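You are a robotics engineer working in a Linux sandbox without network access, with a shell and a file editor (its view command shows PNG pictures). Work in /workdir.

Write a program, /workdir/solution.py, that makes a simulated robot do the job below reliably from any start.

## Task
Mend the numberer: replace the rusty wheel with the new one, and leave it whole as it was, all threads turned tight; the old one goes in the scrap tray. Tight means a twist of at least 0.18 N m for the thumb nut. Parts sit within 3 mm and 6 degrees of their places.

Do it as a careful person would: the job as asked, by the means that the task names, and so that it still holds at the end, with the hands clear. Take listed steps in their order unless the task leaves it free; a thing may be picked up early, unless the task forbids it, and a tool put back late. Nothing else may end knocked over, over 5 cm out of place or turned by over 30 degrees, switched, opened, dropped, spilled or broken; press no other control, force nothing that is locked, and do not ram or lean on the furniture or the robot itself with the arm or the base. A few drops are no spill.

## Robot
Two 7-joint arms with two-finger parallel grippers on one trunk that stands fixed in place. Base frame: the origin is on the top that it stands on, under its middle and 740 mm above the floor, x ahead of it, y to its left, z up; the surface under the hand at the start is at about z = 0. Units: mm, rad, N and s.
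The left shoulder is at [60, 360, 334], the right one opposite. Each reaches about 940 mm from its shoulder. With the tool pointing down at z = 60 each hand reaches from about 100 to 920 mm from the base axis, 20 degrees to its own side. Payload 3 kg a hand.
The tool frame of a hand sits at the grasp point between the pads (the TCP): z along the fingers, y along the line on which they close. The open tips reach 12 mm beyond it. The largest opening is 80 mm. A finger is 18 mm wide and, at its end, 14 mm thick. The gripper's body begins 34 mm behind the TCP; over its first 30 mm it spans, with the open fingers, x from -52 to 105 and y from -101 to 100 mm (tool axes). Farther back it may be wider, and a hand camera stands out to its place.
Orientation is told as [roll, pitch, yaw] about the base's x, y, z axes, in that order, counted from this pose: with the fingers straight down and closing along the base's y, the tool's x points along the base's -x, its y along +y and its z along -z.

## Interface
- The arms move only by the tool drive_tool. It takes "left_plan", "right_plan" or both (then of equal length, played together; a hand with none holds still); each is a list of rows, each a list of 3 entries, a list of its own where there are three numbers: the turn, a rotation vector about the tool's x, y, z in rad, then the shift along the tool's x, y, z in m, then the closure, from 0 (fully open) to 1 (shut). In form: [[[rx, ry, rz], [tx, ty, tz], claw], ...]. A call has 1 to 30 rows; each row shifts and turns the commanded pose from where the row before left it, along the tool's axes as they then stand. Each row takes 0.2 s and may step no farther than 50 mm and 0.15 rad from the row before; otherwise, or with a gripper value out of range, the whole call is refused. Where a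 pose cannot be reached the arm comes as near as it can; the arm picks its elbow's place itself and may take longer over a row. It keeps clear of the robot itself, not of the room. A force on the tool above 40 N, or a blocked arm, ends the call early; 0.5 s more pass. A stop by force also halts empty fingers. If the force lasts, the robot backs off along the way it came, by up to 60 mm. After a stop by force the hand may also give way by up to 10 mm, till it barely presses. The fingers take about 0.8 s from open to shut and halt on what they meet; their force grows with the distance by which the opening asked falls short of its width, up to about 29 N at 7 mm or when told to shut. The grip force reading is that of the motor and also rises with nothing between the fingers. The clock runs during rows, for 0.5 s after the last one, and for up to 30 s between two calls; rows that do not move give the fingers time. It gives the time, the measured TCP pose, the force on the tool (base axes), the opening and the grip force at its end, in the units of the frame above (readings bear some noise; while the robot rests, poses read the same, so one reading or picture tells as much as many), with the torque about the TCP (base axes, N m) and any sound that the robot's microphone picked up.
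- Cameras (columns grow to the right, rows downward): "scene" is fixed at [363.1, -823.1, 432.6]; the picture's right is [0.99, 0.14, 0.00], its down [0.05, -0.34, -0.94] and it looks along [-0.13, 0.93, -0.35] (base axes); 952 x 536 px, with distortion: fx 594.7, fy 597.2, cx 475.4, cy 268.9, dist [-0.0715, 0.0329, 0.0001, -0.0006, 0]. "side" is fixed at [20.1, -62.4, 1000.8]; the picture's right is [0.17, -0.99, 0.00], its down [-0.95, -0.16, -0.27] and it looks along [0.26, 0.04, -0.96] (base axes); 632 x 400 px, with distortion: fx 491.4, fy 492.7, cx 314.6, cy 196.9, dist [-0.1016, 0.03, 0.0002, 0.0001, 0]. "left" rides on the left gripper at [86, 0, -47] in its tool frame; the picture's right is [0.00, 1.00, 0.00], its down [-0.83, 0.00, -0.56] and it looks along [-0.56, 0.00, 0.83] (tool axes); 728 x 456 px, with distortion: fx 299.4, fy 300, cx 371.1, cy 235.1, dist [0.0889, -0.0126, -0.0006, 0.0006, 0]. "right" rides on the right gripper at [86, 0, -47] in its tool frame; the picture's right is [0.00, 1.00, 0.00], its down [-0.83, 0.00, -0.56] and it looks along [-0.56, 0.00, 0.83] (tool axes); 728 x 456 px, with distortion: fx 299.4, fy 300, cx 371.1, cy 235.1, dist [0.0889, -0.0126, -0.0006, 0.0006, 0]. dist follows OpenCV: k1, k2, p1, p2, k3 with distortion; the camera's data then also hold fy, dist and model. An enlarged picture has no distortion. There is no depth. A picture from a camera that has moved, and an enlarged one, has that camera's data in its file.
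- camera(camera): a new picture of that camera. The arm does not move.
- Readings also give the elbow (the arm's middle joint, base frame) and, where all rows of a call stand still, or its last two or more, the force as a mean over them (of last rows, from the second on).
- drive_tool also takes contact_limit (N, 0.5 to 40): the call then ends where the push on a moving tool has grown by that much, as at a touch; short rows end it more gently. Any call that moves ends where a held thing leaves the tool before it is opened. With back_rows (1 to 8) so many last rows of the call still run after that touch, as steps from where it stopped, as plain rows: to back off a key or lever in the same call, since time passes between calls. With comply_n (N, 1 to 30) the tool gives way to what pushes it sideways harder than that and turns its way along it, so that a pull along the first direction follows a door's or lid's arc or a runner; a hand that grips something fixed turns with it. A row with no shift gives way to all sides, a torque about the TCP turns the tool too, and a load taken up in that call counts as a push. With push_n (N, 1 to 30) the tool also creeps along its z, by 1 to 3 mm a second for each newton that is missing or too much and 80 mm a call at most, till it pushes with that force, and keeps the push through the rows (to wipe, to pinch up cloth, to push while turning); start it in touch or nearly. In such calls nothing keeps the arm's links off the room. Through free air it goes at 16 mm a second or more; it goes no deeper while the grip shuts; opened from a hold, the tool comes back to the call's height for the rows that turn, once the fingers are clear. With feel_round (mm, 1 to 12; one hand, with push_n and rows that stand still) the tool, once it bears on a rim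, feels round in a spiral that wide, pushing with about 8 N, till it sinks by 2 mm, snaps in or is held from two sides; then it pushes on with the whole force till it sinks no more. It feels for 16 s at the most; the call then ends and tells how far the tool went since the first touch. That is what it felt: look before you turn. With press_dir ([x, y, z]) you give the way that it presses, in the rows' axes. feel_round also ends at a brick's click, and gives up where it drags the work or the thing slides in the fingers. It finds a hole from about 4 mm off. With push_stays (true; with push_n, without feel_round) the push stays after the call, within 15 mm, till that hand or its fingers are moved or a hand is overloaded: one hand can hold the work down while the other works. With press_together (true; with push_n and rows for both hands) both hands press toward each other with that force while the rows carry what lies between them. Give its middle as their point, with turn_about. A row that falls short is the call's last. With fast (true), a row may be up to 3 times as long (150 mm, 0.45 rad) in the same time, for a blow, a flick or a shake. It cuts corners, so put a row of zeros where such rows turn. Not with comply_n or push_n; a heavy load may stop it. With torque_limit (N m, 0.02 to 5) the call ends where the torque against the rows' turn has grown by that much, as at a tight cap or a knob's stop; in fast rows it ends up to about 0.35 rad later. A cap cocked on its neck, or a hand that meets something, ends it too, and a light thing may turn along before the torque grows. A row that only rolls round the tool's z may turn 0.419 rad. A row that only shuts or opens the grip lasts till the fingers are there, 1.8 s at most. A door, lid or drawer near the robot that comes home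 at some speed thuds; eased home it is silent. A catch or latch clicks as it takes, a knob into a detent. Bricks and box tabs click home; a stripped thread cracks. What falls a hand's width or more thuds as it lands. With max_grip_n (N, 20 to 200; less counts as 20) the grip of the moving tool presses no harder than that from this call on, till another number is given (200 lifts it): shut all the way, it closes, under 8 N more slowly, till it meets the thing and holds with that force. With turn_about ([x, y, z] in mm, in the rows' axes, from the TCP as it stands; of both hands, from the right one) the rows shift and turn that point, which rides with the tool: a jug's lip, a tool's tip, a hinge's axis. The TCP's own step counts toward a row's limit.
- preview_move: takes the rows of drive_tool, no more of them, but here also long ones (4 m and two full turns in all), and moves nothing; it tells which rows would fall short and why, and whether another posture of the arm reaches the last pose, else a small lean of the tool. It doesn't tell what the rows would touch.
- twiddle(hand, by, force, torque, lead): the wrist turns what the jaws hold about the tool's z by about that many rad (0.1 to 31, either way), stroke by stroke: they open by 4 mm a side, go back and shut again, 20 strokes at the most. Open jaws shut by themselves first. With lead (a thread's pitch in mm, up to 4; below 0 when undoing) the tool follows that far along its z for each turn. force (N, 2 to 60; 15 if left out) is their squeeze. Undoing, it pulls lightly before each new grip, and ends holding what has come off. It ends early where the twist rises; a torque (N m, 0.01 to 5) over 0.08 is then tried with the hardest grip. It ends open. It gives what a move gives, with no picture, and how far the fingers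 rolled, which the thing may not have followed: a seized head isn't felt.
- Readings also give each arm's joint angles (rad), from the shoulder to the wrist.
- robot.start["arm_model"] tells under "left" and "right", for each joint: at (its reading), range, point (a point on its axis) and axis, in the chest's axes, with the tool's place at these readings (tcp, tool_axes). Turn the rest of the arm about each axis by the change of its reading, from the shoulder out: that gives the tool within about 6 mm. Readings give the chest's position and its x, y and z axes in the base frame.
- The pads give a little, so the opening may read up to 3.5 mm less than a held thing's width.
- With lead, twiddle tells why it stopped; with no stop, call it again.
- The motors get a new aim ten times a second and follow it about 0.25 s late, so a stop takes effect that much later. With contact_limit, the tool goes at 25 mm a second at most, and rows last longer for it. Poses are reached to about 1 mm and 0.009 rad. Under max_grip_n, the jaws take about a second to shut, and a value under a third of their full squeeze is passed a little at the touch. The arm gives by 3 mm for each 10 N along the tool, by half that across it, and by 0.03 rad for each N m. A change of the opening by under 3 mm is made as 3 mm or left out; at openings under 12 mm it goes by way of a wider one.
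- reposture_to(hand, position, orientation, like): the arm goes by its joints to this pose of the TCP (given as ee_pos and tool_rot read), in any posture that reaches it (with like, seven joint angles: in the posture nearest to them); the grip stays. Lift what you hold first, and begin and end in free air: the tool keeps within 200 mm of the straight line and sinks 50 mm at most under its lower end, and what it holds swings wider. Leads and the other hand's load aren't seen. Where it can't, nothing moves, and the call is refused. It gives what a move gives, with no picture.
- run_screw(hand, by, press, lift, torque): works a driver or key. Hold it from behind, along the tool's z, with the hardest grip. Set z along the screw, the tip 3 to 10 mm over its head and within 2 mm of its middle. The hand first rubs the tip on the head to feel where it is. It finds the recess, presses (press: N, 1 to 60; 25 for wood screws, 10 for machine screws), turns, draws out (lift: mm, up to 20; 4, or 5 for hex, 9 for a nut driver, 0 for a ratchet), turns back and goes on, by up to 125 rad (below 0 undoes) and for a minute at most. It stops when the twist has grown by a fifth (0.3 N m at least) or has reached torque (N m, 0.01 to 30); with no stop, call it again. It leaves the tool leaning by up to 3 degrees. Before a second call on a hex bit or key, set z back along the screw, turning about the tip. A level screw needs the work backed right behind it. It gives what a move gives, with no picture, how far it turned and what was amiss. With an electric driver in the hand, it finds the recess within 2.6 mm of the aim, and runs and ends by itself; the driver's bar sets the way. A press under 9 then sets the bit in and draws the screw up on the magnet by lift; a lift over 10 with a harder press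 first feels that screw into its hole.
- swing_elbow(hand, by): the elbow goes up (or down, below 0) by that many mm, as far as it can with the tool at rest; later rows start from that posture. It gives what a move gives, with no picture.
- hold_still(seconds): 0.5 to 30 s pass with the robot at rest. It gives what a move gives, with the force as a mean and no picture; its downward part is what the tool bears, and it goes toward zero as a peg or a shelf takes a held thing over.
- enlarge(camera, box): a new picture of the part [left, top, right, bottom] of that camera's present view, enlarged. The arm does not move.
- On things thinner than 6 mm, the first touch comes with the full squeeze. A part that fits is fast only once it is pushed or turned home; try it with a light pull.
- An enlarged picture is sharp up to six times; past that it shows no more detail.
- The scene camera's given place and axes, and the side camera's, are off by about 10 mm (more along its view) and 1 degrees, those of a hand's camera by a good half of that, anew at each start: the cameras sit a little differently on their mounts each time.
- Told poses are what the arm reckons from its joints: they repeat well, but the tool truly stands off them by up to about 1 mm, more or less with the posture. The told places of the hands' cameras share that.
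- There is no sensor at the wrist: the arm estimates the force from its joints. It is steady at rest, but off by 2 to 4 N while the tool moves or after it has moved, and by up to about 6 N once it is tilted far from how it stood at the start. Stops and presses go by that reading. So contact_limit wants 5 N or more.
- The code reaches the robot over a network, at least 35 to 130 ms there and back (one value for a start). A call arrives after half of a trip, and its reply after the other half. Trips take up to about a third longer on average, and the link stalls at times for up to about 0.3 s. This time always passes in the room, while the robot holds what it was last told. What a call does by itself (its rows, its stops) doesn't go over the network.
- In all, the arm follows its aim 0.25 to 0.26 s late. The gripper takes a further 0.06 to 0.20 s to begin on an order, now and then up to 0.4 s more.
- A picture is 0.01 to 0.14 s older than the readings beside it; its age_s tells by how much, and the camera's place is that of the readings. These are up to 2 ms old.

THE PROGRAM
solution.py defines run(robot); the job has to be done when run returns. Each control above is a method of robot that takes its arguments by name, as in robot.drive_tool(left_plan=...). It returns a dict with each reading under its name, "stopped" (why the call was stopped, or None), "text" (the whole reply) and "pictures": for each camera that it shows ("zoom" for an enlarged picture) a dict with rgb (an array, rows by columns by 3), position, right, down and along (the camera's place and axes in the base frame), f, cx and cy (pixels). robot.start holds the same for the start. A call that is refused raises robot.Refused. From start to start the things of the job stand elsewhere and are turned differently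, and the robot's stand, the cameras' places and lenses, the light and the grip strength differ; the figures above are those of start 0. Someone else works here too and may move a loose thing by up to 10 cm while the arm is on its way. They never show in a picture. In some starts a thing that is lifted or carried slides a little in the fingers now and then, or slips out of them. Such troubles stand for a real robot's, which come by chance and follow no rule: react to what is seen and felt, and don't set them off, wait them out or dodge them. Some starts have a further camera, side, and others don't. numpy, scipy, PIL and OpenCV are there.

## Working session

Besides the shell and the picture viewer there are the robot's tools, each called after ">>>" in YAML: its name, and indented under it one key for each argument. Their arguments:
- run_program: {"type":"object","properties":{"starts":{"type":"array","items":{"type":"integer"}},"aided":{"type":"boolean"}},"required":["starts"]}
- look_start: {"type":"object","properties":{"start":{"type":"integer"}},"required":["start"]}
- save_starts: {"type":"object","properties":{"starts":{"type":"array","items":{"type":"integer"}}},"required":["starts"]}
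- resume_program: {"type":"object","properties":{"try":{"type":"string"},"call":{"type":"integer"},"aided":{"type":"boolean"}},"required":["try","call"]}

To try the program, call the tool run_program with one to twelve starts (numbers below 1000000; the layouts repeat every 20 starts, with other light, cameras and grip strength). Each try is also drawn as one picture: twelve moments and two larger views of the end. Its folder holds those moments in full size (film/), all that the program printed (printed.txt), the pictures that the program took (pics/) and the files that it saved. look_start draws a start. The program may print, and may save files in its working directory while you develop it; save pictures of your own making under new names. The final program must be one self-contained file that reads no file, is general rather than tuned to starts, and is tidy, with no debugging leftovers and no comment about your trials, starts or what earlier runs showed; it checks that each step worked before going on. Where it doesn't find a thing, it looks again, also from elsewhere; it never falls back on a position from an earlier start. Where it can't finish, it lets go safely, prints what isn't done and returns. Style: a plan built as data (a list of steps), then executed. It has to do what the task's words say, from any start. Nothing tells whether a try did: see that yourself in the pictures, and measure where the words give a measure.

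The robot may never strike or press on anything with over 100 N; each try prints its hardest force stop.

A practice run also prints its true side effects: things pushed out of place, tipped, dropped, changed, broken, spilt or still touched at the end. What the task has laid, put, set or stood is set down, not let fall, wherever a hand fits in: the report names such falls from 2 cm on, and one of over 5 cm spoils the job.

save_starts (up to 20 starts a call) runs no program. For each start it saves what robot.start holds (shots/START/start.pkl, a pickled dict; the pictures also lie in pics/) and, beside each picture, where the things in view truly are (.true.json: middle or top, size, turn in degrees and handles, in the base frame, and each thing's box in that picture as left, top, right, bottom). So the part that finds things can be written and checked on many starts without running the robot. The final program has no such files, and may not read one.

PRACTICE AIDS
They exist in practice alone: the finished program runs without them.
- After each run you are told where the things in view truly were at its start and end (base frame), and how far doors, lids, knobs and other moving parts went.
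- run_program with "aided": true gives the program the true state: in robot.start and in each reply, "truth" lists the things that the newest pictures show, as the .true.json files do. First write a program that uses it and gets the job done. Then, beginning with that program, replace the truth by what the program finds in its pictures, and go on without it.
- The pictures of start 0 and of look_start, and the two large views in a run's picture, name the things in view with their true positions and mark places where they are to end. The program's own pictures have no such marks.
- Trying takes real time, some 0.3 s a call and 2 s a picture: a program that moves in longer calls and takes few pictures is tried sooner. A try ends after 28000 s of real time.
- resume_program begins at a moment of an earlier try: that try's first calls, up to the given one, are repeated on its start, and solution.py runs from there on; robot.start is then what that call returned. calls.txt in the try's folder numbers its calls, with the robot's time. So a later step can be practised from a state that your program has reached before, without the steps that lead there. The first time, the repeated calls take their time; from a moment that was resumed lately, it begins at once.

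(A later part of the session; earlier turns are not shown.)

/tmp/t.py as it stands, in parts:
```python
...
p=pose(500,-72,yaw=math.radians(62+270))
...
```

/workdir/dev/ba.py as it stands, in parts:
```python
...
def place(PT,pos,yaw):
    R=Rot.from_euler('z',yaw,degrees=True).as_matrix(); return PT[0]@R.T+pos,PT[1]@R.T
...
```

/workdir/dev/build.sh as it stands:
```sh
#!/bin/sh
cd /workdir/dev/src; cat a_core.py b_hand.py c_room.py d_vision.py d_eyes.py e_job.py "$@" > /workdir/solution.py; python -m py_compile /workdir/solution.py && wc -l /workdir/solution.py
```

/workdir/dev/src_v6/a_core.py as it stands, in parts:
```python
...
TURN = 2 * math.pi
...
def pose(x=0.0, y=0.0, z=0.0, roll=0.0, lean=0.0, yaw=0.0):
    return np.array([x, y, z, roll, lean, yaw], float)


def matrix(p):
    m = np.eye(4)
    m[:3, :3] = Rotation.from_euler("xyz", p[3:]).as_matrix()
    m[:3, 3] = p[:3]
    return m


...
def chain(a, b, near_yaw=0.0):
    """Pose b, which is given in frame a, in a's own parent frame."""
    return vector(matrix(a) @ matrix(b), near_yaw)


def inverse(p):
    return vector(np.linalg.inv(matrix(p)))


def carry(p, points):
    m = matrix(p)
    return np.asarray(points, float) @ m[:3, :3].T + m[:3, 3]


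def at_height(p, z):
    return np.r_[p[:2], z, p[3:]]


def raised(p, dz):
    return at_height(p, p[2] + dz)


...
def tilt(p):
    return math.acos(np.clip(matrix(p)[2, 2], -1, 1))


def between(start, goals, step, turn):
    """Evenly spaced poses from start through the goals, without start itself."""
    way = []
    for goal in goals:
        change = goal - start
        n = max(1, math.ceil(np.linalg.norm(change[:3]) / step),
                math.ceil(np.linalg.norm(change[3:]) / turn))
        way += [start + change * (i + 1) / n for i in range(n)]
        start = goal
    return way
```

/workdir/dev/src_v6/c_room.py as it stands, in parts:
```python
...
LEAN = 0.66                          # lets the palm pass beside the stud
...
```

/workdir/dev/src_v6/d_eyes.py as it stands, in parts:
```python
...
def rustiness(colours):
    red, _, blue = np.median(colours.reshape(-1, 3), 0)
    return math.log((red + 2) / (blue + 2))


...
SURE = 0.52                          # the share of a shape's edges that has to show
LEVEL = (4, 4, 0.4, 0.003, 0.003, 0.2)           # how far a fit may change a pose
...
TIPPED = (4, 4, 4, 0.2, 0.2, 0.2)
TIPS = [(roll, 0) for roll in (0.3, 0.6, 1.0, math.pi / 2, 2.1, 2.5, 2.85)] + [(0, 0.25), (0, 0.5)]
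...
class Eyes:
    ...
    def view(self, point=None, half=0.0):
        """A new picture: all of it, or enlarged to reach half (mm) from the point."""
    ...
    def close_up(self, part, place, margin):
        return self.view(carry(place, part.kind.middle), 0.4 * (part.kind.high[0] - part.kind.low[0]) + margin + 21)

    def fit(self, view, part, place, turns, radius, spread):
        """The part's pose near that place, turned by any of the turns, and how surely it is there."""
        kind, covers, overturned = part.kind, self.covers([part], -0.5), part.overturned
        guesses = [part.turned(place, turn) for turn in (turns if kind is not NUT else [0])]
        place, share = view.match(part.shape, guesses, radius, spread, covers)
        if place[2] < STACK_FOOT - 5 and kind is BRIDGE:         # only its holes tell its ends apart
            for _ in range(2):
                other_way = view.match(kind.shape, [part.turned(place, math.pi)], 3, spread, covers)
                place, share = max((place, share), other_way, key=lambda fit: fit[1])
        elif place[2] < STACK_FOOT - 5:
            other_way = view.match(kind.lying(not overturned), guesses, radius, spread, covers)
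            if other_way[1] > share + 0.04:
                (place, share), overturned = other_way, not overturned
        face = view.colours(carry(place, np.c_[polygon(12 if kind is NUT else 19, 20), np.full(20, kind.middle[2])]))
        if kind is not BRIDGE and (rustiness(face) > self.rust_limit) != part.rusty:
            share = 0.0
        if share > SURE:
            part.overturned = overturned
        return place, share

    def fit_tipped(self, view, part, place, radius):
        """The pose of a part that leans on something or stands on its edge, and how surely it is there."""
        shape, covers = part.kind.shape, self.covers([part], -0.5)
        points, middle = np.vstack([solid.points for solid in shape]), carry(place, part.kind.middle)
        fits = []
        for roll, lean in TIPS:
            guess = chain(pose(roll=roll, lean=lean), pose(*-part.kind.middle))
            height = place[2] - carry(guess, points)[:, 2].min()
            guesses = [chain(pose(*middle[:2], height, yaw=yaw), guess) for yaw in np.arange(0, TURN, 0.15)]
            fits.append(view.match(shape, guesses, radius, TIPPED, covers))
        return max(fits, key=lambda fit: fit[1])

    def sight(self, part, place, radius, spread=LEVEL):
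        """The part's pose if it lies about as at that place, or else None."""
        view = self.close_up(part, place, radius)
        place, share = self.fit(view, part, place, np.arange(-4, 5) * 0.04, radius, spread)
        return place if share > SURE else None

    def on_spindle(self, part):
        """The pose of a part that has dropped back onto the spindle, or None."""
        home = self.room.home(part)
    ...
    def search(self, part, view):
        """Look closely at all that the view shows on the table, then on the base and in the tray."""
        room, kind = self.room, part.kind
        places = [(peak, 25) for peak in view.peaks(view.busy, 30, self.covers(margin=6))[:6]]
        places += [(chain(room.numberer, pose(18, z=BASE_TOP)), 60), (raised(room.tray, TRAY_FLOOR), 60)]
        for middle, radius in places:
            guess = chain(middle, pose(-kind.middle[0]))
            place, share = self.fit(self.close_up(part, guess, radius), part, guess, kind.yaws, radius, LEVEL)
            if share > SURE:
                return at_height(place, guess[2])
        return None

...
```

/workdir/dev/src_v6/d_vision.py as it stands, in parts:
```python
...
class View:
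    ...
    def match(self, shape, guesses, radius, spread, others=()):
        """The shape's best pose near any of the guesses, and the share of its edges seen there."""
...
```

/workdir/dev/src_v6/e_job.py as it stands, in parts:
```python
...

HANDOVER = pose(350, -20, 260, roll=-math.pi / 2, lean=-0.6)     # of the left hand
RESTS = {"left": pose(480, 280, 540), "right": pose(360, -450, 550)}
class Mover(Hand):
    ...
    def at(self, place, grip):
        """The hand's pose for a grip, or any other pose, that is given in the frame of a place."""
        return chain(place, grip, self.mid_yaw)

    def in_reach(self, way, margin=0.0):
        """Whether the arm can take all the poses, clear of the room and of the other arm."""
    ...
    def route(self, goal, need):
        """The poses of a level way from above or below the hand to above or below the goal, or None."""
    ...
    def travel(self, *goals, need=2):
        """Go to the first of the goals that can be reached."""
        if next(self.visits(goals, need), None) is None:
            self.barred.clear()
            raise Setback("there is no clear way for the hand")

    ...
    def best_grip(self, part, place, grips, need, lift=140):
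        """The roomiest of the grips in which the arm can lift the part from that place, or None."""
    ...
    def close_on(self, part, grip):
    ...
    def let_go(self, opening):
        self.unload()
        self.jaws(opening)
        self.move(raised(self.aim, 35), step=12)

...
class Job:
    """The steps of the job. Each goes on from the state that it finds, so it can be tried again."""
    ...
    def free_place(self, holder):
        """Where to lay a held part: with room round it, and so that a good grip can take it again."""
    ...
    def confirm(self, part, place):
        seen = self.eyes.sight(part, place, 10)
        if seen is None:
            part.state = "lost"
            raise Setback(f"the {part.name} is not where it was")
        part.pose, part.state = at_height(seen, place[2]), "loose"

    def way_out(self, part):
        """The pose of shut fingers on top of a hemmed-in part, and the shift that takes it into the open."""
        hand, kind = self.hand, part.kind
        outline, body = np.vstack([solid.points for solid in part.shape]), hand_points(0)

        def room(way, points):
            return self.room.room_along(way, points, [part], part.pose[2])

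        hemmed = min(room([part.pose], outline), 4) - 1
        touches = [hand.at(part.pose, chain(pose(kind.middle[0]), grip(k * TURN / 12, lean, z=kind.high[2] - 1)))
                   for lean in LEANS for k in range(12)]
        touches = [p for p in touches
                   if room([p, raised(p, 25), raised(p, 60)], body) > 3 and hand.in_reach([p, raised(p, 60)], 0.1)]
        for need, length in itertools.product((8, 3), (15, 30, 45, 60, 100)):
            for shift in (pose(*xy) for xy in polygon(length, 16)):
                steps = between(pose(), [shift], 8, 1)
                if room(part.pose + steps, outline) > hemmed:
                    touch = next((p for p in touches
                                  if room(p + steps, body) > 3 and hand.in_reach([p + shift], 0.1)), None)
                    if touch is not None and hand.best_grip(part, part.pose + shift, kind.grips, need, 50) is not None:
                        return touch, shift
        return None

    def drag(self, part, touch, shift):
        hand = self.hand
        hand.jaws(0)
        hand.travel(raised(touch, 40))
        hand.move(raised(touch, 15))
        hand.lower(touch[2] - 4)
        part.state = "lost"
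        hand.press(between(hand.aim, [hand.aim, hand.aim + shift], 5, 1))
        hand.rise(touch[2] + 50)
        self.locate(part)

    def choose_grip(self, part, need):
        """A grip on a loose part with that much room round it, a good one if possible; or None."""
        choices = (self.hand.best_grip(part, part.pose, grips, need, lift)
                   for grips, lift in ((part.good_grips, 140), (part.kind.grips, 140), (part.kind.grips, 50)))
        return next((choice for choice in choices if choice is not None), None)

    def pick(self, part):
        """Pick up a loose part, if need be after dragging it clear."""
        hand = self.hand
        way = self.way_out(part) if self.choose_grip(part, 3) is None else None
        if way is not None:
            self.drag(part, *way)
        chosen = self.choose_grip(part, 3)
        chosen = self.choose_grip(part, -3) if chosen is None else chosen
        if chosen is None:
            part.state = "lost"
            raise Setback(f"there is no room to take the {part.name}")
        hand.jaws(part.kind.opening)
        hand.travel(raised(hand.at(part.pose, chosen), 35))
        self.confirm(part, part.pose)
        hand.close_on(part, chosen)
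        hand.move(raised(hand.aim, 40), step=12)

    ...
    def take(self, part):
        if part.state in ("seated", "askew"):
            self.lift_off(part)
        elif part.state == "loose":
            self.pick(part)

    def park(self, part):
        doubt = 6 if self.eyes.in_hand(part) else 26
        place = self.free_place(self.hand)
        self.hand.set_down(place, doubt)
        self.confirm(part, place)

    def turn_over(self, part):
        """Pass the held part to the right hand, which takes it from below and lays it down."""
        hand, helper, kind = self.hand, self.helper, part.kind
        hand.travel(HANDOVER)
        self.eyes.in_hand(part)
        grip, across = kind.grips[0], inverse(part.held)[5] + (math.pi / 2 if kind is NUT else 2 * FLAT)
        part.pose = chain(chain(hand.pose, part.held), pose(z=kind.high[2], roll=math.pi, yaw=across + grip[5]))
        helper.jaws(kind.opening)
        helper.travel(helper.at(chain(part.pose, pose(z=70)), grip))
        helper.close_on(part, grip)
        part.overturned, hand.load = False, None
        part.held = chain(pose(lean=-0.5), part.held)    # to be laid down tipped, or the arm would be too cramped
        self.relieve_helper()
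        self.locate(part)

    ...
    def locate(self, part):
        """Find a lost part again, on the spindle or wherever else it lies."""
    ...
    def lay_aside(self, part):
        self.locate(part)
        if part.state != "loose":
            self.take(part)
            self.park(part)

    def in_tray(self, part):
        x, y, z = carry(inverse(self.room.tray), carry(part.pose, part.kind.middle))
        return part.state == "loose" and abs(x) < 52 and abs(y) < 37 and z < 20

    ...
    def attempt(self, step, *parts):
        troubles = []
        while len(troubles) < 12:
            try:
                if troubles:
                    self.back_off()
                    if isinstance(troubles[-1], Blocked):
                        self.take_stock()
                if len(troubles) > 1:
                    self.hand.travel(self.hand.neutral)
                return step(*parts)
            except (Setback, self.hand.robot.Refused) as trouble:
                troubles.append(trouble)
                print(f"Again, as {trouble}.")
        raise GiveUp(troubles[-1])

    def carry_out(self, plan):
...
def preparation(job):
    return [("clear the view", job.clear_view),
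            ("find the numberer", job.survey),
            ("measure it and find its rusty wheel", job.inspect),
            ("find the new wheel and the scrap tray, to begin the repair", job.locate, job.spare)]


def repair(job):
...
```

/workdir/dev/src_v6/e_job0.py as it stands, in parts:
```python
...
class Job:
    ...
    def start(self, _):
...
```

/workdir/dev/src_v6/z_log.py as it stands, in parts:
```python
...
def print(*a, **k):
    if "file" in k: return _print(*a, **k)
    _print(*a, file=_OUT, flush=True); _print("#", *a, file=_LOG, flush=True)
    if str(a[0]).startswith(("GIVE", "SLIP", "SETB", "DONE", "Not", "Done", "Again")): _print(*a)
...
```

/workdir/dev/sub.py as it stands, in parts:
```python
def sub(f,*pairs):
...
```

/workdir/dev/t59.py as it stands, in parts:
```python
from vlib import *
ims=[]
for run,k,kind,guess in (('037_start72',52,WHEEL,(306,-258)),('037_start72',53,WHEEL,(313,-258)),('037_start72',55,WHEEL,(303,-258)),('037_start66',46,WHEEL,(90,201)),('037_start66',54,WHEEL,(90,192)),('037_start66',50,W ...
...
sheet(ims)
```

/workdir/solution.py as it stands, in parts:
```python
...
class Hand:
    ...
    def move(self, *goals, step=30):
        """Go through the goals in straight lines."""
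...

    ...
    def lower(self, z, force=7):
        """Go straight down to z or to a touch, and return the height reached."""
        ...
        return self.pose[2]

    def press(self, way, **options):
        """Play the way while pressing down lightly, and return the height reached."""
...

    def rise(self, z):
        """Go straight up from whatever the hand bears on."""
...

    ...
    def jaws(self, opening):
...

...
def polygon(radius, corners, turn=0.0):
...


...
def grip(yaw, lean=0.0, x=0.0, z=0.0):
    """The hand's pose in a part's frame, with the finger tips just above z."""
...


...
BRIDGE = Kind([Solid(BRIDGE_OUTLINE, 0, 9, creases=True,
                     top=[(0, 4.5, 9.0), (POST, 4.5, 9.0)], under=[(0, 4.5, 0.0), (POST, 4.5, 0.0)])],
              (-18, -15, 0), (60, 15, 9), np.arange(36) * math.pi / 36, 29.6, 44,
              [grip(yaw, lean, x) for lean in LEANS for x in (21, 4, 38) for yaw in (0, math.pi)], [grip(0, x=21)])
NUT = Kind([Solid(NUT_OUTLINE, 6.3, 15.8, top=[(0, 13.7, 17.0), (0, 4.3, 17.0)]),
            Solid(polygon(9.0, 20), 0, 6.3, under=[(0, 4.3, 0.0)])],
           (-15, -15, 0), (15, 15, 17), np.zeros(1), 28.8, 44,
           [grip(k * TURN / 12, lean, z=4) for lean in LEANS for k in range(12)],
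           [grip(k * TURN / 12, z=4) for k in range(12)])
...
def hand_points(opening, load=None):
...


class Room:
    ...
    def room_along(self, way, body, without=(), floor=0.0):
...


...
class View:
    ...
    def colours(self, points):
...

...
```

View /workdir/dev/m.png

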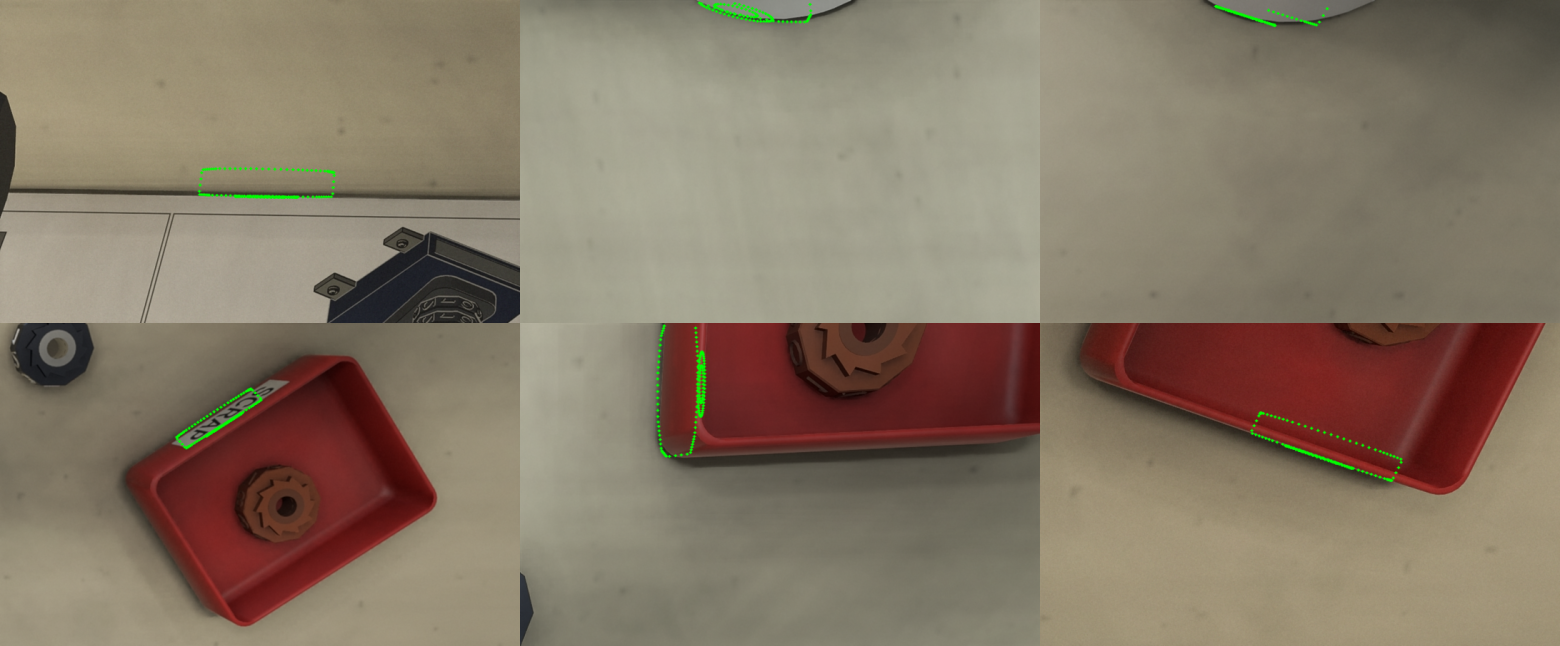

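```bash
cd /workdir/dev; python - <<'EOF'
from sub import sub
sub('d_eyes.py',(("    def fit_tipped(","    def sight("),'''    def fit_tipped(self, view, part, place, radius):
        """The pose of a part that leans on something or stands on its edge, and how surely it is there."""
        kind, covers = part.kind, self.covers([part], -0.5)
        points, middle = np.vstack([solid.points for solid in kind.shape]), carry(place, kind.middle)

        def shows_face(p):           # seen edge on, a part would match any straight line
            sight = carry(inverse(p), view.eye)
            return abs(sight[2]) > 0.35 * np.linalg.norm(sight)

        fits = [(place, 0.0)]
        for roll, lean in TIPS:
            guess = chain(pose(roll=roll, lean=lean), pose(*-kind.middle))
            height = place[2] - carry(guess, points)[:, 2].min()
            guesses = [chain(pose(*middle[:2], height, yaw=yaw), guess) for yaw in np.arange(0, TURN, 0.15)]
            guesses = list(filter(shows_face, guesses))
            if guesses:
                fits.append(view.match(kind.shape, guesses, radius, TIPPED, covers))
        return max(fits, key=lambda fit: fit[1] * shows_face(fit[0]))

'''))
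EOF
OMP_NUM_THREADS=1 timeout 560 python t60.py 0 > t60a.txt & OMP_NUM_THREADS=1 timeout 560 python t60.py 1 > t60b.txt; wait;  cat t60a.txt t60b.txt | wc -l; cat t60a.txt t60b.txt | awk '{for(i=1;i<=NF;i++) if($i=="tipped") print $(i+1), $0}' | sort -rn | awk '$1>0.45' | grep -v "level 0.[7-9]" | cut -c1-130;  OMP_NUM_THREADS=1 python t59.py
```

```text
267
0.91 037_start72 52 wheel 4 level 0.6 tipped 0.91 [ 313. -255.   12.] 16 [('wheel', 16)]
0.79 037_start66 86 wheel 5 level 0.0 tipped 0.79 [265. 170.  11.] 1 [('rusty wheel', 0)]
0.74 037_start72 61 wheel 4 level 0.0 tipped 0.74 [412. 300.  11.] 1 [('rusty wheel', 0)]
0.71 033_start52 51 thumb nut level 0.62 tipped 0.71 [310. -98.  12.] 7 [('thumb nut', 0)]
0.70 031_start19 21 thumb nut level 0.68 tipped 0.70 [261. 151.   9.] 169 [('thumb nut', 180)]
0.69 034_start59 15 thumb nut level 0.66 tipped 0.69 [ 285. -150.   10.] 6 [('thumb nut', 0)]
0.68 034_start55 31 wheel 3 level 0.67 tipped 0.68 [307. 204.  11.] 1 [('rusty wheel', 0)]
0.67 036_start69 24 thumb nut level 0.64 tipped 0.67 [287. -71.   9.] 2 [('thumb nut', 180)]
0.66 030_start9 22 thumb nut level 0.66 tipped 0.66 [462.  51.  10.] 172 []
0.65 037_start66 24 thumb nut level 0.69 tipped 0.65 [ 239. -100.   11.] 173 [('thumb nut', 180)]
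0.63 037_start76 58 thumb nut level 0.68 tipped 0.63 [ 376. -175.    9.] 3 [('thumb nut', 0)]
0.63 036_start79 57 thumb nut level 0.68 tipped 0.63 [ 236. -100.    9.] 3 [('thumb nut', 0)]
0.61 031_start9 22 thumb nut level 0.59 tipped 0.61 [462.  51.  10.] 173 [('thumb nut', 180)]
0.60 037_start79 23 thumb nut level 0.68 tipped 0.60 [ 317. -101.   11.] 168 [('thumb nut', 180)]
0.58 036_start79 23 thumb nut level 0.67 tipped 0.58 [310. -98.  11.] 168 []
0.57 036_start60 24 thumb nut level 0.64 tipped 0.57 [ 359. -193.   10.] 5 []
0.57 031_start12 23 thumb nut level 0.59 tipped 0.57 [288. 353.   9.] 13 [('thumb nut', 180)]
0.55 037_start80 24 thumb nut level 0.57 tipped 0.55 [ 355. -194.   10.] 5 [('thumb nut', 180)]
0.55 037_start78 61 thumb nut level 0.69 tipped 0.55 [ 374. -222.   13.] 162 [('thumb nut', 0)]
0.52 037_start72 24 thumb nut level 0.64 tipped 0.52 [ 302. -140.   13.] 165 [('thumb nut', 180)]
0.52 037_start66 80 wheel 5 level 0.0 tipped 0.52 [281. 101.  14.] 37 []
0.52 036_start70 24 thumb nut level 0.6 tipped 0.52 [ 360. -219.   16.] 90 [('thumb nut', 180)]
0.50 036_start69 61 thumb nut level 0.63 tipped 0.50 [ 387. -221.   13.] 165 [('thumb nut', 0)]
0.49 034_start55 37 wheel 3 level 0.0 tipped 0.49 [ 288. -165.   10.] 20 [('wheel', 0)]
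0.48 034_start72 30 wheel 3 level 0.0 tipped 0.48 [ 151. -204.   13.] 33 [('wheel', 0)]
0.48 034_start72 18 bridge level 0.31 tipped 0.48 [362. 258.  23.] 28 []
0.46 037_start66 81 wheel 5 level 0.0 tipped 0.46 [224. 116.  17.] 38 []
037_start72 52 0.6 0.91 [ 312.52 -255.48   11.6 ] 16 2.8s
037_start72 53 0.32 0.8 [ 311.91 -254.31   12.04] 16 2.1s
037_start72 55 0.43 0.94 [ 312.07 -255.01   12.18] 16 2.5s
037_start66 46 0.16 0.34 [105.9  179.47  21.53] 118 2.7s
037_start66 54 0.19 0.36 [109.64 187.07  24.13] 59 2.4s
037_start66 50 0.92 0.93 [ 410.65 -324.01    7.88] 0 2.3s
```

```bash
cd /workdir/dev; python - <<'EOF'
from sub import sub
sub('d_eyes.py',
('''        face = view.colours(carry(place, np.c_[polygon(12 if kind is NUT else 19, 20), np.full(20, kind.middle[2])]))
        if kind is not BRIDGE and (rustiness(face) > self.rust_limit) != part.rusty:
            share = 0.0
        if share > SURE:
''','''        share *= self.can_be(view, part, place)
        if share > SURE:
'''),
('''    def fit(self, view, part, place, turns''','''    def can_be(self, view, part, place):
        """Whether the thing in that place has the part's colour, and is not known to be another part."""
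        kind = part.kind
        face = view.colours(carry(place, np.c_[polygon(12 if kind is NUT else 19, 20), np.full(20, kind.middle[2])]))
        others = [p for p in self.room.parts if p.kind is kind and p.state == "loose" and p is not part]
        return ((kind is BRIDGE or (rustiness(face) > self.rust_limit) == part.rusty)
                and all(np.linalg.norm((p.pose - place)[:3]) > 10 for p in others))

    def fit(self, view, part, place, turns'''),
('''        return max(fits, key=lambda fit: fit[1] * shows_face(fit[0]))
''','''        fits = [(p, share * (shows_face(p) and self.can_be(view, part, p))) for p, share in fits]
        return max(fits, key=lambda fit: fit[1])
'''),
('''            place, share = self.fit(self.close_up(part, guess, radius), part, guess, kind.yaws, radius, LEVEL)
            if share > SURE:
''','''            close = self.close_up(part, guess, radius)
            place, share = self.fit(close, part, guess, kind.yaws, radius, LEVEL)
            if share < 0.8:
                tipped, tipped_share = self.fit_tipped(close, part, guess, radius)
                if tipped_share > max(share, SURE) + 0.1 and not is_level(tipped):
                    part.overturned = False
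                    return tipped
            if share > SURE:
'''))
sub('a_core.py',('''def between(''','''def is_level(p):
    return math.sin(tilt(p)) < 0.1


def between('''))
sub('e_job.py',
("HANDOVER = pose(350, -20, 260, roll=-math.pi / 2, lean=-0.6)","HANDOVER = pose(365, 20, 280, roll=-math.pi / 2, lean=-0.9)"),
("helper.at(chain(part.pose, pose(z=70)), grip)","helper.at(chain(part.pose, pose(z=60)), grip)"),
("self.hand.travel(self.hand.neutral)\n                return","self.hand.travel(at_height(self.hand.neutral, 200), self.hand.neutral)\n                return"),
("abs(y) < 37 and z < 20","abs(y) < 45 and z < 32"),
(("    def way_out(","    def choose_grip("),'''    def way_out(self, part):
        """Where shut fingers, on top of a tipped or hemmed-in part, begin and end dragging it into the open."""
        hand, kind = self.hand, part.kind
        outline, body = np.vstack([solid.points for solid in part.shape]), hand_points(0)
        heights, axis = carry(part.pose, outline)[:, 2], matrix(part.pose)[:, 2]
        middle = pose(*carry(part.pose, kind.middle)[:2], heights.min(), yaw=part.pose[5])
        flat, excess = chain(middle, pose(-kind.middle[0])), max(np.ptp(heights) - kind.high[2], 0)

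        def room(way, points):
            return self.room.room_along(way, points, [part], flat[2])

        hemmed = min(room([flat], outline), 4) - 1
        touches = [hand.at(middle, grip(k * TURN / 12, lean, z=kind.high[2] + excess - 1))
                   for lean in LEANS for k in range(12)]
        touches = [p for p in touches
                   if room([p, raised(p, 25), raised(p, 60)], body) > 3 and hand.in_reach([p, raised(p, 60)], 0.1)]
        ways = sorted(polygon(1, 16), key=lambda way: -abs(way @ axis[:2]))      # across its axis, it would roll
        for need, length, way in itertools.product((8, 3), (15, 30, 45, 60, 100), ways):
            shift = pose(*length * way)
            if length > excess and room(between(flat, [flat + shift], 8, 1), outline) > hemmed:
                drags = ((p, raised(p + shift, -excess)) for p in touches)
                drag = next(((a, b) for a, b in drags
                             if room(between(a, [b], 8, 1), body) > 3 and hand.in_reach([b], 0.1)), None)
                if drag is not None and hand.best_grip(part, flat + shift, kind.grips, need, 50) is not None:
                    return drag
        return None

    def drag(self, part, start, end):
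        hand = self.hand
        hand.jaws(0)
        hand.travel(raised(start, 40))
        hand.move(raised(start, 15))
        hand.lower(end[2] - 4)
        part.state = "lost"
        hand.press(between(hand.aim, [hand.aim, at_height(end, hand.aim[2])], 5, 1))
        hand.rise(start[2] + 50)
        self.locate(part)

'''),
('''        way = self.way_out(part) if self.choose_grip(part, 3) is None else None
        if way is not None:
            self.drag(part, *way)
        chosen = self.choose_grip(part, 3)
        chosen = self.choose_grip(part, -3) if chosen is None else chosen
''','''        for _ in range(3):
            chosen = self.choose_grip(part, 3)
            way = self.way_out(part) if chosen is None else None
            if way is None:
                break
            self.drag(part, *way)
        chosen = self.choose_grip(part, -3) if chosen is None else chosen
'''),
('''        return next((choice for choice in choices if choice is not None), None)
''','''        return next((choice for choice in choices if choice is not None), None) if is_level(part.pose) else None
'''))
EOF
./build.sh z_log.py; awk 'length>120' /workdir/solution.py | grep -v "print(\|tr = \|k2\|d.update\|held=None\|dev_keep\|s += q" ; (OMP_NUM_THREADS=1 python t49.py 0 > a.txt & OMP_NUM_THREADS=1 python t49.py 1 > b.txt; wait; cat a.txt b.txt)
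```

```text
1698 /workdir/solution.py
    for _n in "survey inspect locate lay_aside scrap fit tighten pick park lift_off drag turn_over slip_on back_off twirl".split(): _traced(Job, _n)
0 True 433 18s [(460, 350, 9), (360, -200, 1)] [  2.89 484.5 ] 
2 True 445 9s [(410, -325, 1), (360, -225, 0)] [  2.91 491.57] 
4 True 443 12s [(185, 0, 1), (360, -225, 0)] [  2.82 506.23] 
6 True 431 9s [(260, -250, 1), (360, -225, 0)] [  2.93 484.5 ] 
8 True 432 10s [(385, 75, 0), (360, -200, 1)] [  2.82 484.5 ] 
10 True 452 12s [(185, 0, 1), (360, -225, 0)] [  2.82 506.23] 
12 True 489 16s [(235, 250, 2), (310, -150, 1)] [  2.91 484.5 ] 
14 True 429 6s [(485, 125, 0), (385, -175, 0)] [  2.88 484.5 ] 
16 True 415 6s [(385, -200, 0), (385, -175, 0)] [  2.93 529.58] 
18 True 418 4s [(410, -250, 0), (385, -225, 0)] [  2.95 516.49] 
1 True 448 11s [(185, 0, 1), (360, -225, 0)] [  2.82 506.23] 
3 True 449 11s [(410, -325, 1), (385, -225, 0)] [  2.91 491.57] 
5 True 420 7s [(360, 100, 0), (385, -225, 0)] [  2.82 484.5 ] 
7 True 434 15s [(335, -325, 2), (360, -225, 0)] [  2.82 484.5 ] 
9 True 425 5s [(435, -250, 0), (385, -225, 0)] [  2.88 494.33] 
11 True 437 9s [(385, -275, 1), (385, -175, 0)] [  2.92 511.3 ] 
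13 True 421 6s [(385, -225, 0), (385, -225, 0)] [  2.84 484.5 ] 
15 True 412 5s [(385, -275, 1), (385, -175, 0)] [  2.92 511.3 ] 
17 True 425 7s [(385, -275, 1), (385, -175, 0)] [  2.92 511.3 ] 
19 True 477 17s [(260, 150, 5), (235, -100, 0)] [  2.92 484.5 ] 
```

```bash
cd /workdir/dev; cat > src/y_tip.py <<'EOF'


def run(robot):
    job = Job(robot); h = job.hand
    def regrip(part, lean):
        job.locate(part)
        g = h.best_grip(part, part.pose, [g for g in part.kind.grips if abs(g[4] - lean) < .01], 3)
        h.jaws(part.kind.opening); h.travel(raised(h.at(part.pose, g), 35)); job.confirm(part, part.pose); h.close_on(part, g); h.move(raised(h.aim, 40), step=12)
        return g
    done = set()
    def lean_on(part):
        if part not in done:
            done.add(part); regrip(part, LEAN)
            goals = []
            for x, y in ((-46, 0), (81, 0), (-46, 25), (81, 25), (81, -25), (-46, -25)):
                c = carry(job.room.numberer, (x, y, 22))
                goals += [h.at(pose(*c, yaw=a), inverse(part.held)) for a in np.arange(0, TURN, .3)]
            goals = [g for g in goals if job.room.room_along([g], hand_points(58)) > 5 and h.in_reach([g], .1)]
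            if not goals: return print("Again: no lean place")
            g = min(goals, key=lambda g: abs(g[5] + 1.7)); h.travel(raised(g, 30)); h.move(g); h.let_go(58)
        job.locate(part); print("Again: tilt", part.name, part.pose); job.lay_aside(part); job.take(part); job.park(part)
    def stand(part, angle):
        if part not in done:
            done.add(part); g = regrip(part, LEAN); place = job.free_place(h)
            goal = h.at(place, inverse(part.held)); goal[4] -= angle
            goal[2] = 2 - carry(chain(at_height(goal, 0), part.held), np.vstack([s.points for s in part.shape]))[:, 2].min()
            goal[2] = max(goal[2], 2 - carry(at_height(goal, 0), hand_points(58))[:, 2].min())
            for dy in (0, .5, -.5, 1, -1, 1.5, -1.5, 2, -2):
                gg = goal + pose(yaw=dy)
                if h.route(raised(gg, 30), 2) is not None and job.room.room_along([gg], hand_points(58)) > 5: break
            h.travel(raised(gg, 30)); h.move(gg); h.let_go(part.kind.opening)
        job.locate(part); print("Again: tilt", part.name, part.pose); job.take(part); job.park(part)
    job.carry_out(preparation(job)); plan = repair(job)
    plan[4:4] = [("lean", lean_on, job.wheels[4]), ("stand", stand, job.wheels[3], 1.5), ("side", stand, job.nut, 1.35)]
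    job.carry_out(plan[:7]) and print("Done")
EOF
./build.sh z_log.py y_tip.py
```

```text
1733 /workdir/solution.py
```

>>> run_program:
  starts: [0,1,5,8]
  aided: true

```text
start 0: the program ran to its end; ended at 597 s after 346 calls; force stops 0; side effects: none; picture: runs/038_start0/film.png
truly, at the start (base frame, mm): wheel middle [285.0, -75.0, 36.0], turned -90.0 degrees; wheel middle [285.0, -75.0, 48.0], turned -90.0 degrees; wheel middle [285.0, 45.0, 6.0], turned 158.0 degrees; wheel middle [285.0, -75.0, 72.0], turned -90.0 degrees; wheel middle [285.0, -75.0, 84.0], turned -90.0 degrees; brass bridge middle [306.0, -75.0, 96.0], turned -90.0 degrees; thumb nut middle [285.0, -75.0, 108.0], turned -90.0 degrees; rusty wheel middle [285.0, -75.0, 60.0], turned -90.0 degrees; scrap tray top [368.0, 188.0, 4.0], turned -61.0 degrees; numberer leaflet middle [553.0, -175.0, 133.0], turned -91.0 degrees; scrap tray middle [368.0, 188.0, 16.0], turned -61.0 degrees
truly, at the end (base frame, mm): wheel middle [285.0, -75.0, 36.0], turned -90.0 degrees; wheel middle [285.0, -75.0, 48.0], turned -90.0 degrees; wheel middle [285.0, 45.0, 6.0], turned 158.0 degrees; wheel middle [259.0, -225.0, 6.0], turned 126.0 degrees; wheel middle [185.0, 100.0, 6.0], turned -18.0 degrees; brass bridge middle [360.0, -325.0, 5.0], turned -90.0 degrees; thumb nut middle [361.0, -200.0, 9.0], turned 100.0 degrees; rusty wheel middle [285.0, -75.0, 60.0], turned -90.0 degrees; scrap tray top [368.0, 188.0, 4.0], turned -61.0 degrees; numberer leaflet middle [553.0, -175.0, 133.0], turned -91.0 degrees; scrap tray middle [368.0, 188.0, 16.0], turned -61.0 degrees
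Again, as there is no clear way for the hand.
Again: tilt wheel 5 [184.82  98.82   0.    -0.    -0.    -1.89]
Again: tilt wheel 4 [215.62 209.04   0.    -0.    -0.    -0.02]
Again: tilt thumb nut [ 353.12 -175.97    0.      0.      0.      0.02]
Done

start 1: the program ran to its end; ended at 613 s after 347 calls; force stops 0; side effects: none; picture: runs/038_start1/film.png
truly, at the start (base frame, mm): wheel middle [335.0, -75.0, 36.0], turned -90.0 degrees; wheel middle [335.0, -75.0, 48.0], turned -90.0 degrees; wheel middle [179.0, -102.0, 6.0], turned -23.0 degrees; wheel middle [335.0, -75.0, 72.0], turned -90.0 degrees; wheel middle [335.0, -75.0, 84.0], turned -90.0 degrees; brass bridge middle [356.0, -75.0, 96.0], turned -90.0 degrees; thumb nut middle [335.0, -75.0, 108.0], turned -90.0 degrees; rusty wheel middle [335.0, -75.0, 60.0], turned -90.0 degrees; scrap tray top [398.0, 217.0, 4.0], turned -128.0 degrees; numberer leaflet middle [615.0, 9.0, 133.0], turned -91.0 degrees; scrap tray middle [398.0, 217.0, 16.0], turned -128.0 degrees
truly, at the end (base frame, mm): 
Again, as the bridge has left the fingers.
Again, as there is no clear way for the hand.
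Again: tilt wheel 5 [259.79  99.12   0.    -0.     0.    -3.14]
Again: tilt wheel 4 [193.11  65.61   0.    -0.    -0.     0.25]
Again: tilt thumb nut [ 327.81 -206.21    0.      0.      0.     -0.02]
Done

start 5: the program ran to its end; ended at 617 s after 314 calls; force stops 0; side effects: none; picture: runs/038_start5/film.png
truly, at the start (base frame, mm): wheel middle [385.0, -75.0, 36.0], turned -90.0 degrees; wheel middle [385.0, -75.0, 48.0], turned -90.0 degrees; wheel middle [229.0, -129.0, 6.0], turned 16.0 degrees; wheel middle [385.0, -75.0, 72.0], turned -90.0 degrees; wheel middle [385.0, -75.0, 84.0], turned -90.0 degrees; brass bridge middle [406.0, -75.0, 96.0], turned -90.0 degrees; thumb nut middle [385.0, -75.0, 108.0], turned -90.0 degrees; rusty wheel middle [385.0, -75.0, 60.0], turned -90.0 degrees; scrap tray top [486.0, 193.0, 4.0], turned -53.0 degrees; numberer leaflet middle [660.0, -145.0, 133.0], turned -93.0 degrees; scrap tray middle [486.0, 193.0, 16.0], turned -53.0 degrees
truly, at the end (base frame, mm): 
Again, as there is no clear way for the hand.
Again: tilt wheel 5 [260.19  -0.16   0.     0.     0.    -3.14]
Again: tilt wheel 4 [354.02 142.78   0.    -0.    -0.     0.05]
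Again, as the thumb nut is not where it was.
Again: tilt thumb nut [ 448.49 -196.74    0.      0.      0.     -0.04]
Done

start 8: the program ran to its end; ended at 536 s after 305 calls; force stops 0; side effects: none; picture: runs/038_start8/film.png
truly, at the start (base frame, mm): wheel middle [285.0, -75.0, 36.0], turned -90.0 degrees; wheel middle [285.0, -75.0, 48.0], turned -90.0 degrees; wheel middle [298.0, -181.0, 6.0], turned 133.0 degrees; wheel middle [285.0, -75.0, 72.0], turned -90.0 degrees; wheel middle [285.0, -75.0, 84.0], turned -90.0 degrees; brass bridge middle [306.0, -75.0, 96.0], turned -90.0 degrees; thumb nut middle [285.0, -75.0, 108.0], turned -90.0 degrees; rusty wheel middle [285.0, -75.0, 60.0], turned -90.0 degrees; scrap tray top [247.0, 258.0, 4.0], turned -93.0 degrees; numberer leaflet middle [569.0, -19.0, 133.0], turned -88.0 degrees
truly, at the end (base frame, mm): wheel middle [285.0, -75.0, 36.0], turned -90.0 degrees; wheel middle [285.0, -75.0, 48.0], turned -90.0 degrees; wheel middle [298.0, -181.0, 6.0], turned 133.0 degrees; wheel middle [161.0, -125.0, 6.0], turned 90.0 degrees; wheel middle [260.0, 100.0, 6.0], turned -90.0 degrees; brass bridge middle [386.0, -300.0, 5.0], turned -90.0 degrees; thumb nut middle [386.0, -200.0, 9.0], turned -114.0 degrees; rusty wheel middle [285.0, -75.0, 60.0], turned -90.0 degrees; scrap tray top [247.0, 258.0, 4.0], turned -93.0 degrees; numberer leaflet middle [569.0, -19.0, 133.0], turned -88.0 degrees
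Again, as there is no clear way for the hand.
Again: tilt wheel 5 [259.8   99.55   0.     0.    -0.     3.14]
Again: tilt wheel 4 [387.27  95.47   0.    -0.     0.     0.33]
Again, as the thumb nut has left the fingers.
Again: tilt thumb nut [ 383.86 -200.64    0.     -0.     -0.      0.07]
Done
```

```bash
cd /workdir/runs/038_start0; grep -n "Again\|STEP" moves.txt | sed -n '14,60p' | cut -c1-150; grep -B22 "tilt wheel 4" moves.txt | cut -c1-170 | head -14
```

```text
141:# STEP locate ('wheel 5', 'seated', '') 308.2
142:# STEP lift_off ('wheel 5', 'seated', '') 308.2
156:# STEP park ('wheel 5', 'held', '') 326.4
171:# STEP lay_aside ('wheel 4', 'seated', '') 339.6
172:# STEP locate ('wheel 4', 'seated', '') 339.6
173:# STEP lift_off ('wheel 4', 'seated', '') 339.6
185:# STEP park ('wheel 4', 'held', '') 354.5
201:# STEP locate ('wheel 5', 'loose', '') 369.2
212:# Again, as there is no clear way for the hand.
213:# STEP back_off 380.6
215:# STEP locate ('wheel 5', 'held', '') 384.0
216:# Again: tilt wheel 5 [184.82  98.82   0.    -0.    -0.    -1.89]
217:# STEP lay_aside ('wheel 5', 'held', '') 384.0
218:# STEP locate ('wheel 5', 'held', '') 384.0
219:# STEP park ('wheel 5', 'held', '') 384.0
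230:# STEP pick ('wheel 5', 'loose', '') 393.1
240:# STEP park ('wheel 5', 'held', '') 402.9
251:# STEP locate ('wheel 4', 'loose', '') 411.5
277:# STEP locate ('wheel 4', 'lost', '') 441.2
302:# Again: tilt wheel 4 [215.62 209.04   0.    -0.    -0.    -0.02]
303:# STEP pick ('wheel 4', 'loose', 'unread') 462.0
318:# STEP park ('wheel 4', 'held', 'unread') 480.2
337:# STEP locate ('thumb nut', 'loose', '') 499.4
365:# STEP locate ('thumb nut', 'lost', '') 533.4
391:# Again: tilt thumb nut [ 353.12 -175.97    0.      0.      0.      0.02]
392:# STEP pick ('thumb nut', 'loose', '') 556.0
415:# STEP park ('thumb nut', 'held', '') 587.2
444.6 reposture [] [207.25 155.89 165.    -0.    -0.54  -2.91] err [0.05 0.31 0.  ] [-2. -2.  5.] F [0.3, 0.4, 1.4] w 58.4 E [ 25. 391. 657.] Q [ 0.71 -0.4  -0.01  2.96  
445.9 reposture [] [218.38 122.86 165.    -0.    -0.39  -2.58] err [ 0.02 -0.26  0.  ] [-2.  2.  3.] F [0.6, 1.3, 1.3] w 58.4 E [ 21. 404. 655.] Q [ 0.84 -0.43 -0.01  3. 
447.4 reposture [] [229.51  89.83 165.    -0.    -0.24  -2.25] err [-0.01 -0.63 -0.3 ] [-2.  3.  1.] F [-0.6, 0.0, 1.9] w 58.4 E [ 37. 394. 658.] Q [ 0.98 -0.38 -0.    2.
449.1 reposture [] [240.64  56.8  165.    -0.    -0.1   -1.92] err [-0.24 -0.2   0.  ] [-2. -2.  0.] F [-0.8, 2.6, 1.5] w 58.4 E [ 55. 365. 661.] Q [ 1.02 -0.28  0.01  2.
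450.6 reposture [] [251.77  23.77 165.    -0.     0.05  -1.59] err [-0.07  0.23 -0.3 ] [-4.  3. -3.] F [0.2, 2.3, 1.7] w 58.4 E [ 76. 327. 659.] Q [ 1.02 -0.14  0.04  2.7
451.9 reposture [] [262.9   -9.26 165.    -0.     0.2   -1.26] err [-0.4  -0.24 -0.5 ] [-2. -0.  1.] F [0.6, 0.2, 1.1] w 58.4 E [101. 285. 649.] Q [ 1.    0.01  0.08  2.5
453.0 reposture [] [274.03 -42.29 165.    -0.     0.35  -0.93] err [-0.03  0.19 -0.3 ] [ 6. -2.  3.] F [0.6, 1.3, 1.1] w 58.4 E [128. 244. 632.] Q [0.99 0.17 0.07 2.28 0.
454.2 reposture [] [285.16 -75.32 165.    -0.     0.5   -0.6 ] err [-0.16  0.12 -0.1 ] [0. 6. 4.] F [0.1, 0.4, 1.8] w 58.4 E [153. 209. 608.] Q [1.02 0.32 0.01 2.06 0.21 
#    pic 28 on_spindle
#    fit [283.61 -74.37  58.63  -0.01  -0.05   3.13] 0.0  from [285.16 -75.32  66.     3.14]
#    fit [281.25 -71.76  94.44  -0.05  -0.     3.44] 0.29  from [285.16 -75.32  90.     3.14]
455.7 drive [] [285.16 -75.32 165.    -0.     0.5   -0.6 ] err [ 0.04  0.32 -0.1 ] [-2.  4.  2.] F [0.2, 0.4, 1.9] w 80.0 E [153. 209. 608.] Q [1.02 0.32 0.01 2.06 0.21 1
456.7 drive [] [285.16 -75.32 200.    -0.     0.5   -0.6 ] err [-0.46 -0.08 -0.4 ] [-2.  3.  4.] F [0.4, 0.8, 2.2] w 80.0 E [145. 223. 618.] Q [1.01 0.26 0.01 2.04 0.2  1
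457.7 reposture [] [285.16 -75.32 266.67  -0.     0.5   -0.6 ] err [ 0.14  0.22 -0.37] [-2.  1.  2.] F [0.9, 0.9, 2.0] w 80.0 E [132. 246. 631.] Q [1.   0.17 0.02 1.98 0.
```

```bash
cd /workdir/dev; cat > src/y_tip.py <<'EOF'


def run(robot):
    job = Job(robot); h = job.hand
    done = set()
    def lean_on(part, frame, spots):
        if part not in done:
            done.add(part); job.take(part)
            goals = []
            for s in spots:
                c = carry(getattr(job.room, frame), s)
                goals += [h.at(chain(pose(*c, yaw=a + getattr(job.room, frame)[5]), pose(-part.kind.middle[0])), inverse(part.held)) for a in (np.arange(0, TURN, .3) if part.kind is not BRIDGE else (1.57, -1.57, 1.2, -1.2))]
            goals = [g for g in goals if job.room.room_along([g], hand_points(58)) > 4 and h.in_reach([g], .1)]
            goals = sorted(goals, key=lambda g: abs(g[5] + 1.7))[:12]
            if not goals: print("Again: no lean place"); return job.park(part)
            h.travel(*(raised(g, 30) for g in goals)); h.move(raised(h.aim, -30)); h.let_go(58)
        job.locate(part); print("Again: tilt", part.name, part.pose); job.take(part); job.park(part)
    job.carry_out(preparation(job)); plan = repair(job)
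    plan[4:4] = [("lean", lean_on, job.wheels[4], "numberer", [(x, y, 22) for x in (-15, 18, 50) for y in (-57, 57)]),
                 ("lean", lean_on, job.wheels[3], "tray", [(x, y, 36) for x in (-15, 18) for y in (-60, 60)]),
                 ("lean", lean_on, job.bridge, "numberer", [(x, y, 22) for x in (-15, 18, 50) for y in (-68, 68)]),
                 ("lean", lean_on, job.nut, "numberer", [(x, y, 22) for x in (-15, 18, 50) for y in (-56, 56)])]
    job.carry_out(plan[:8]) and print("Done")
EOF
./build.sh z_log.py y_tip.py
```

```text
1721 /workdir/solution.py
```

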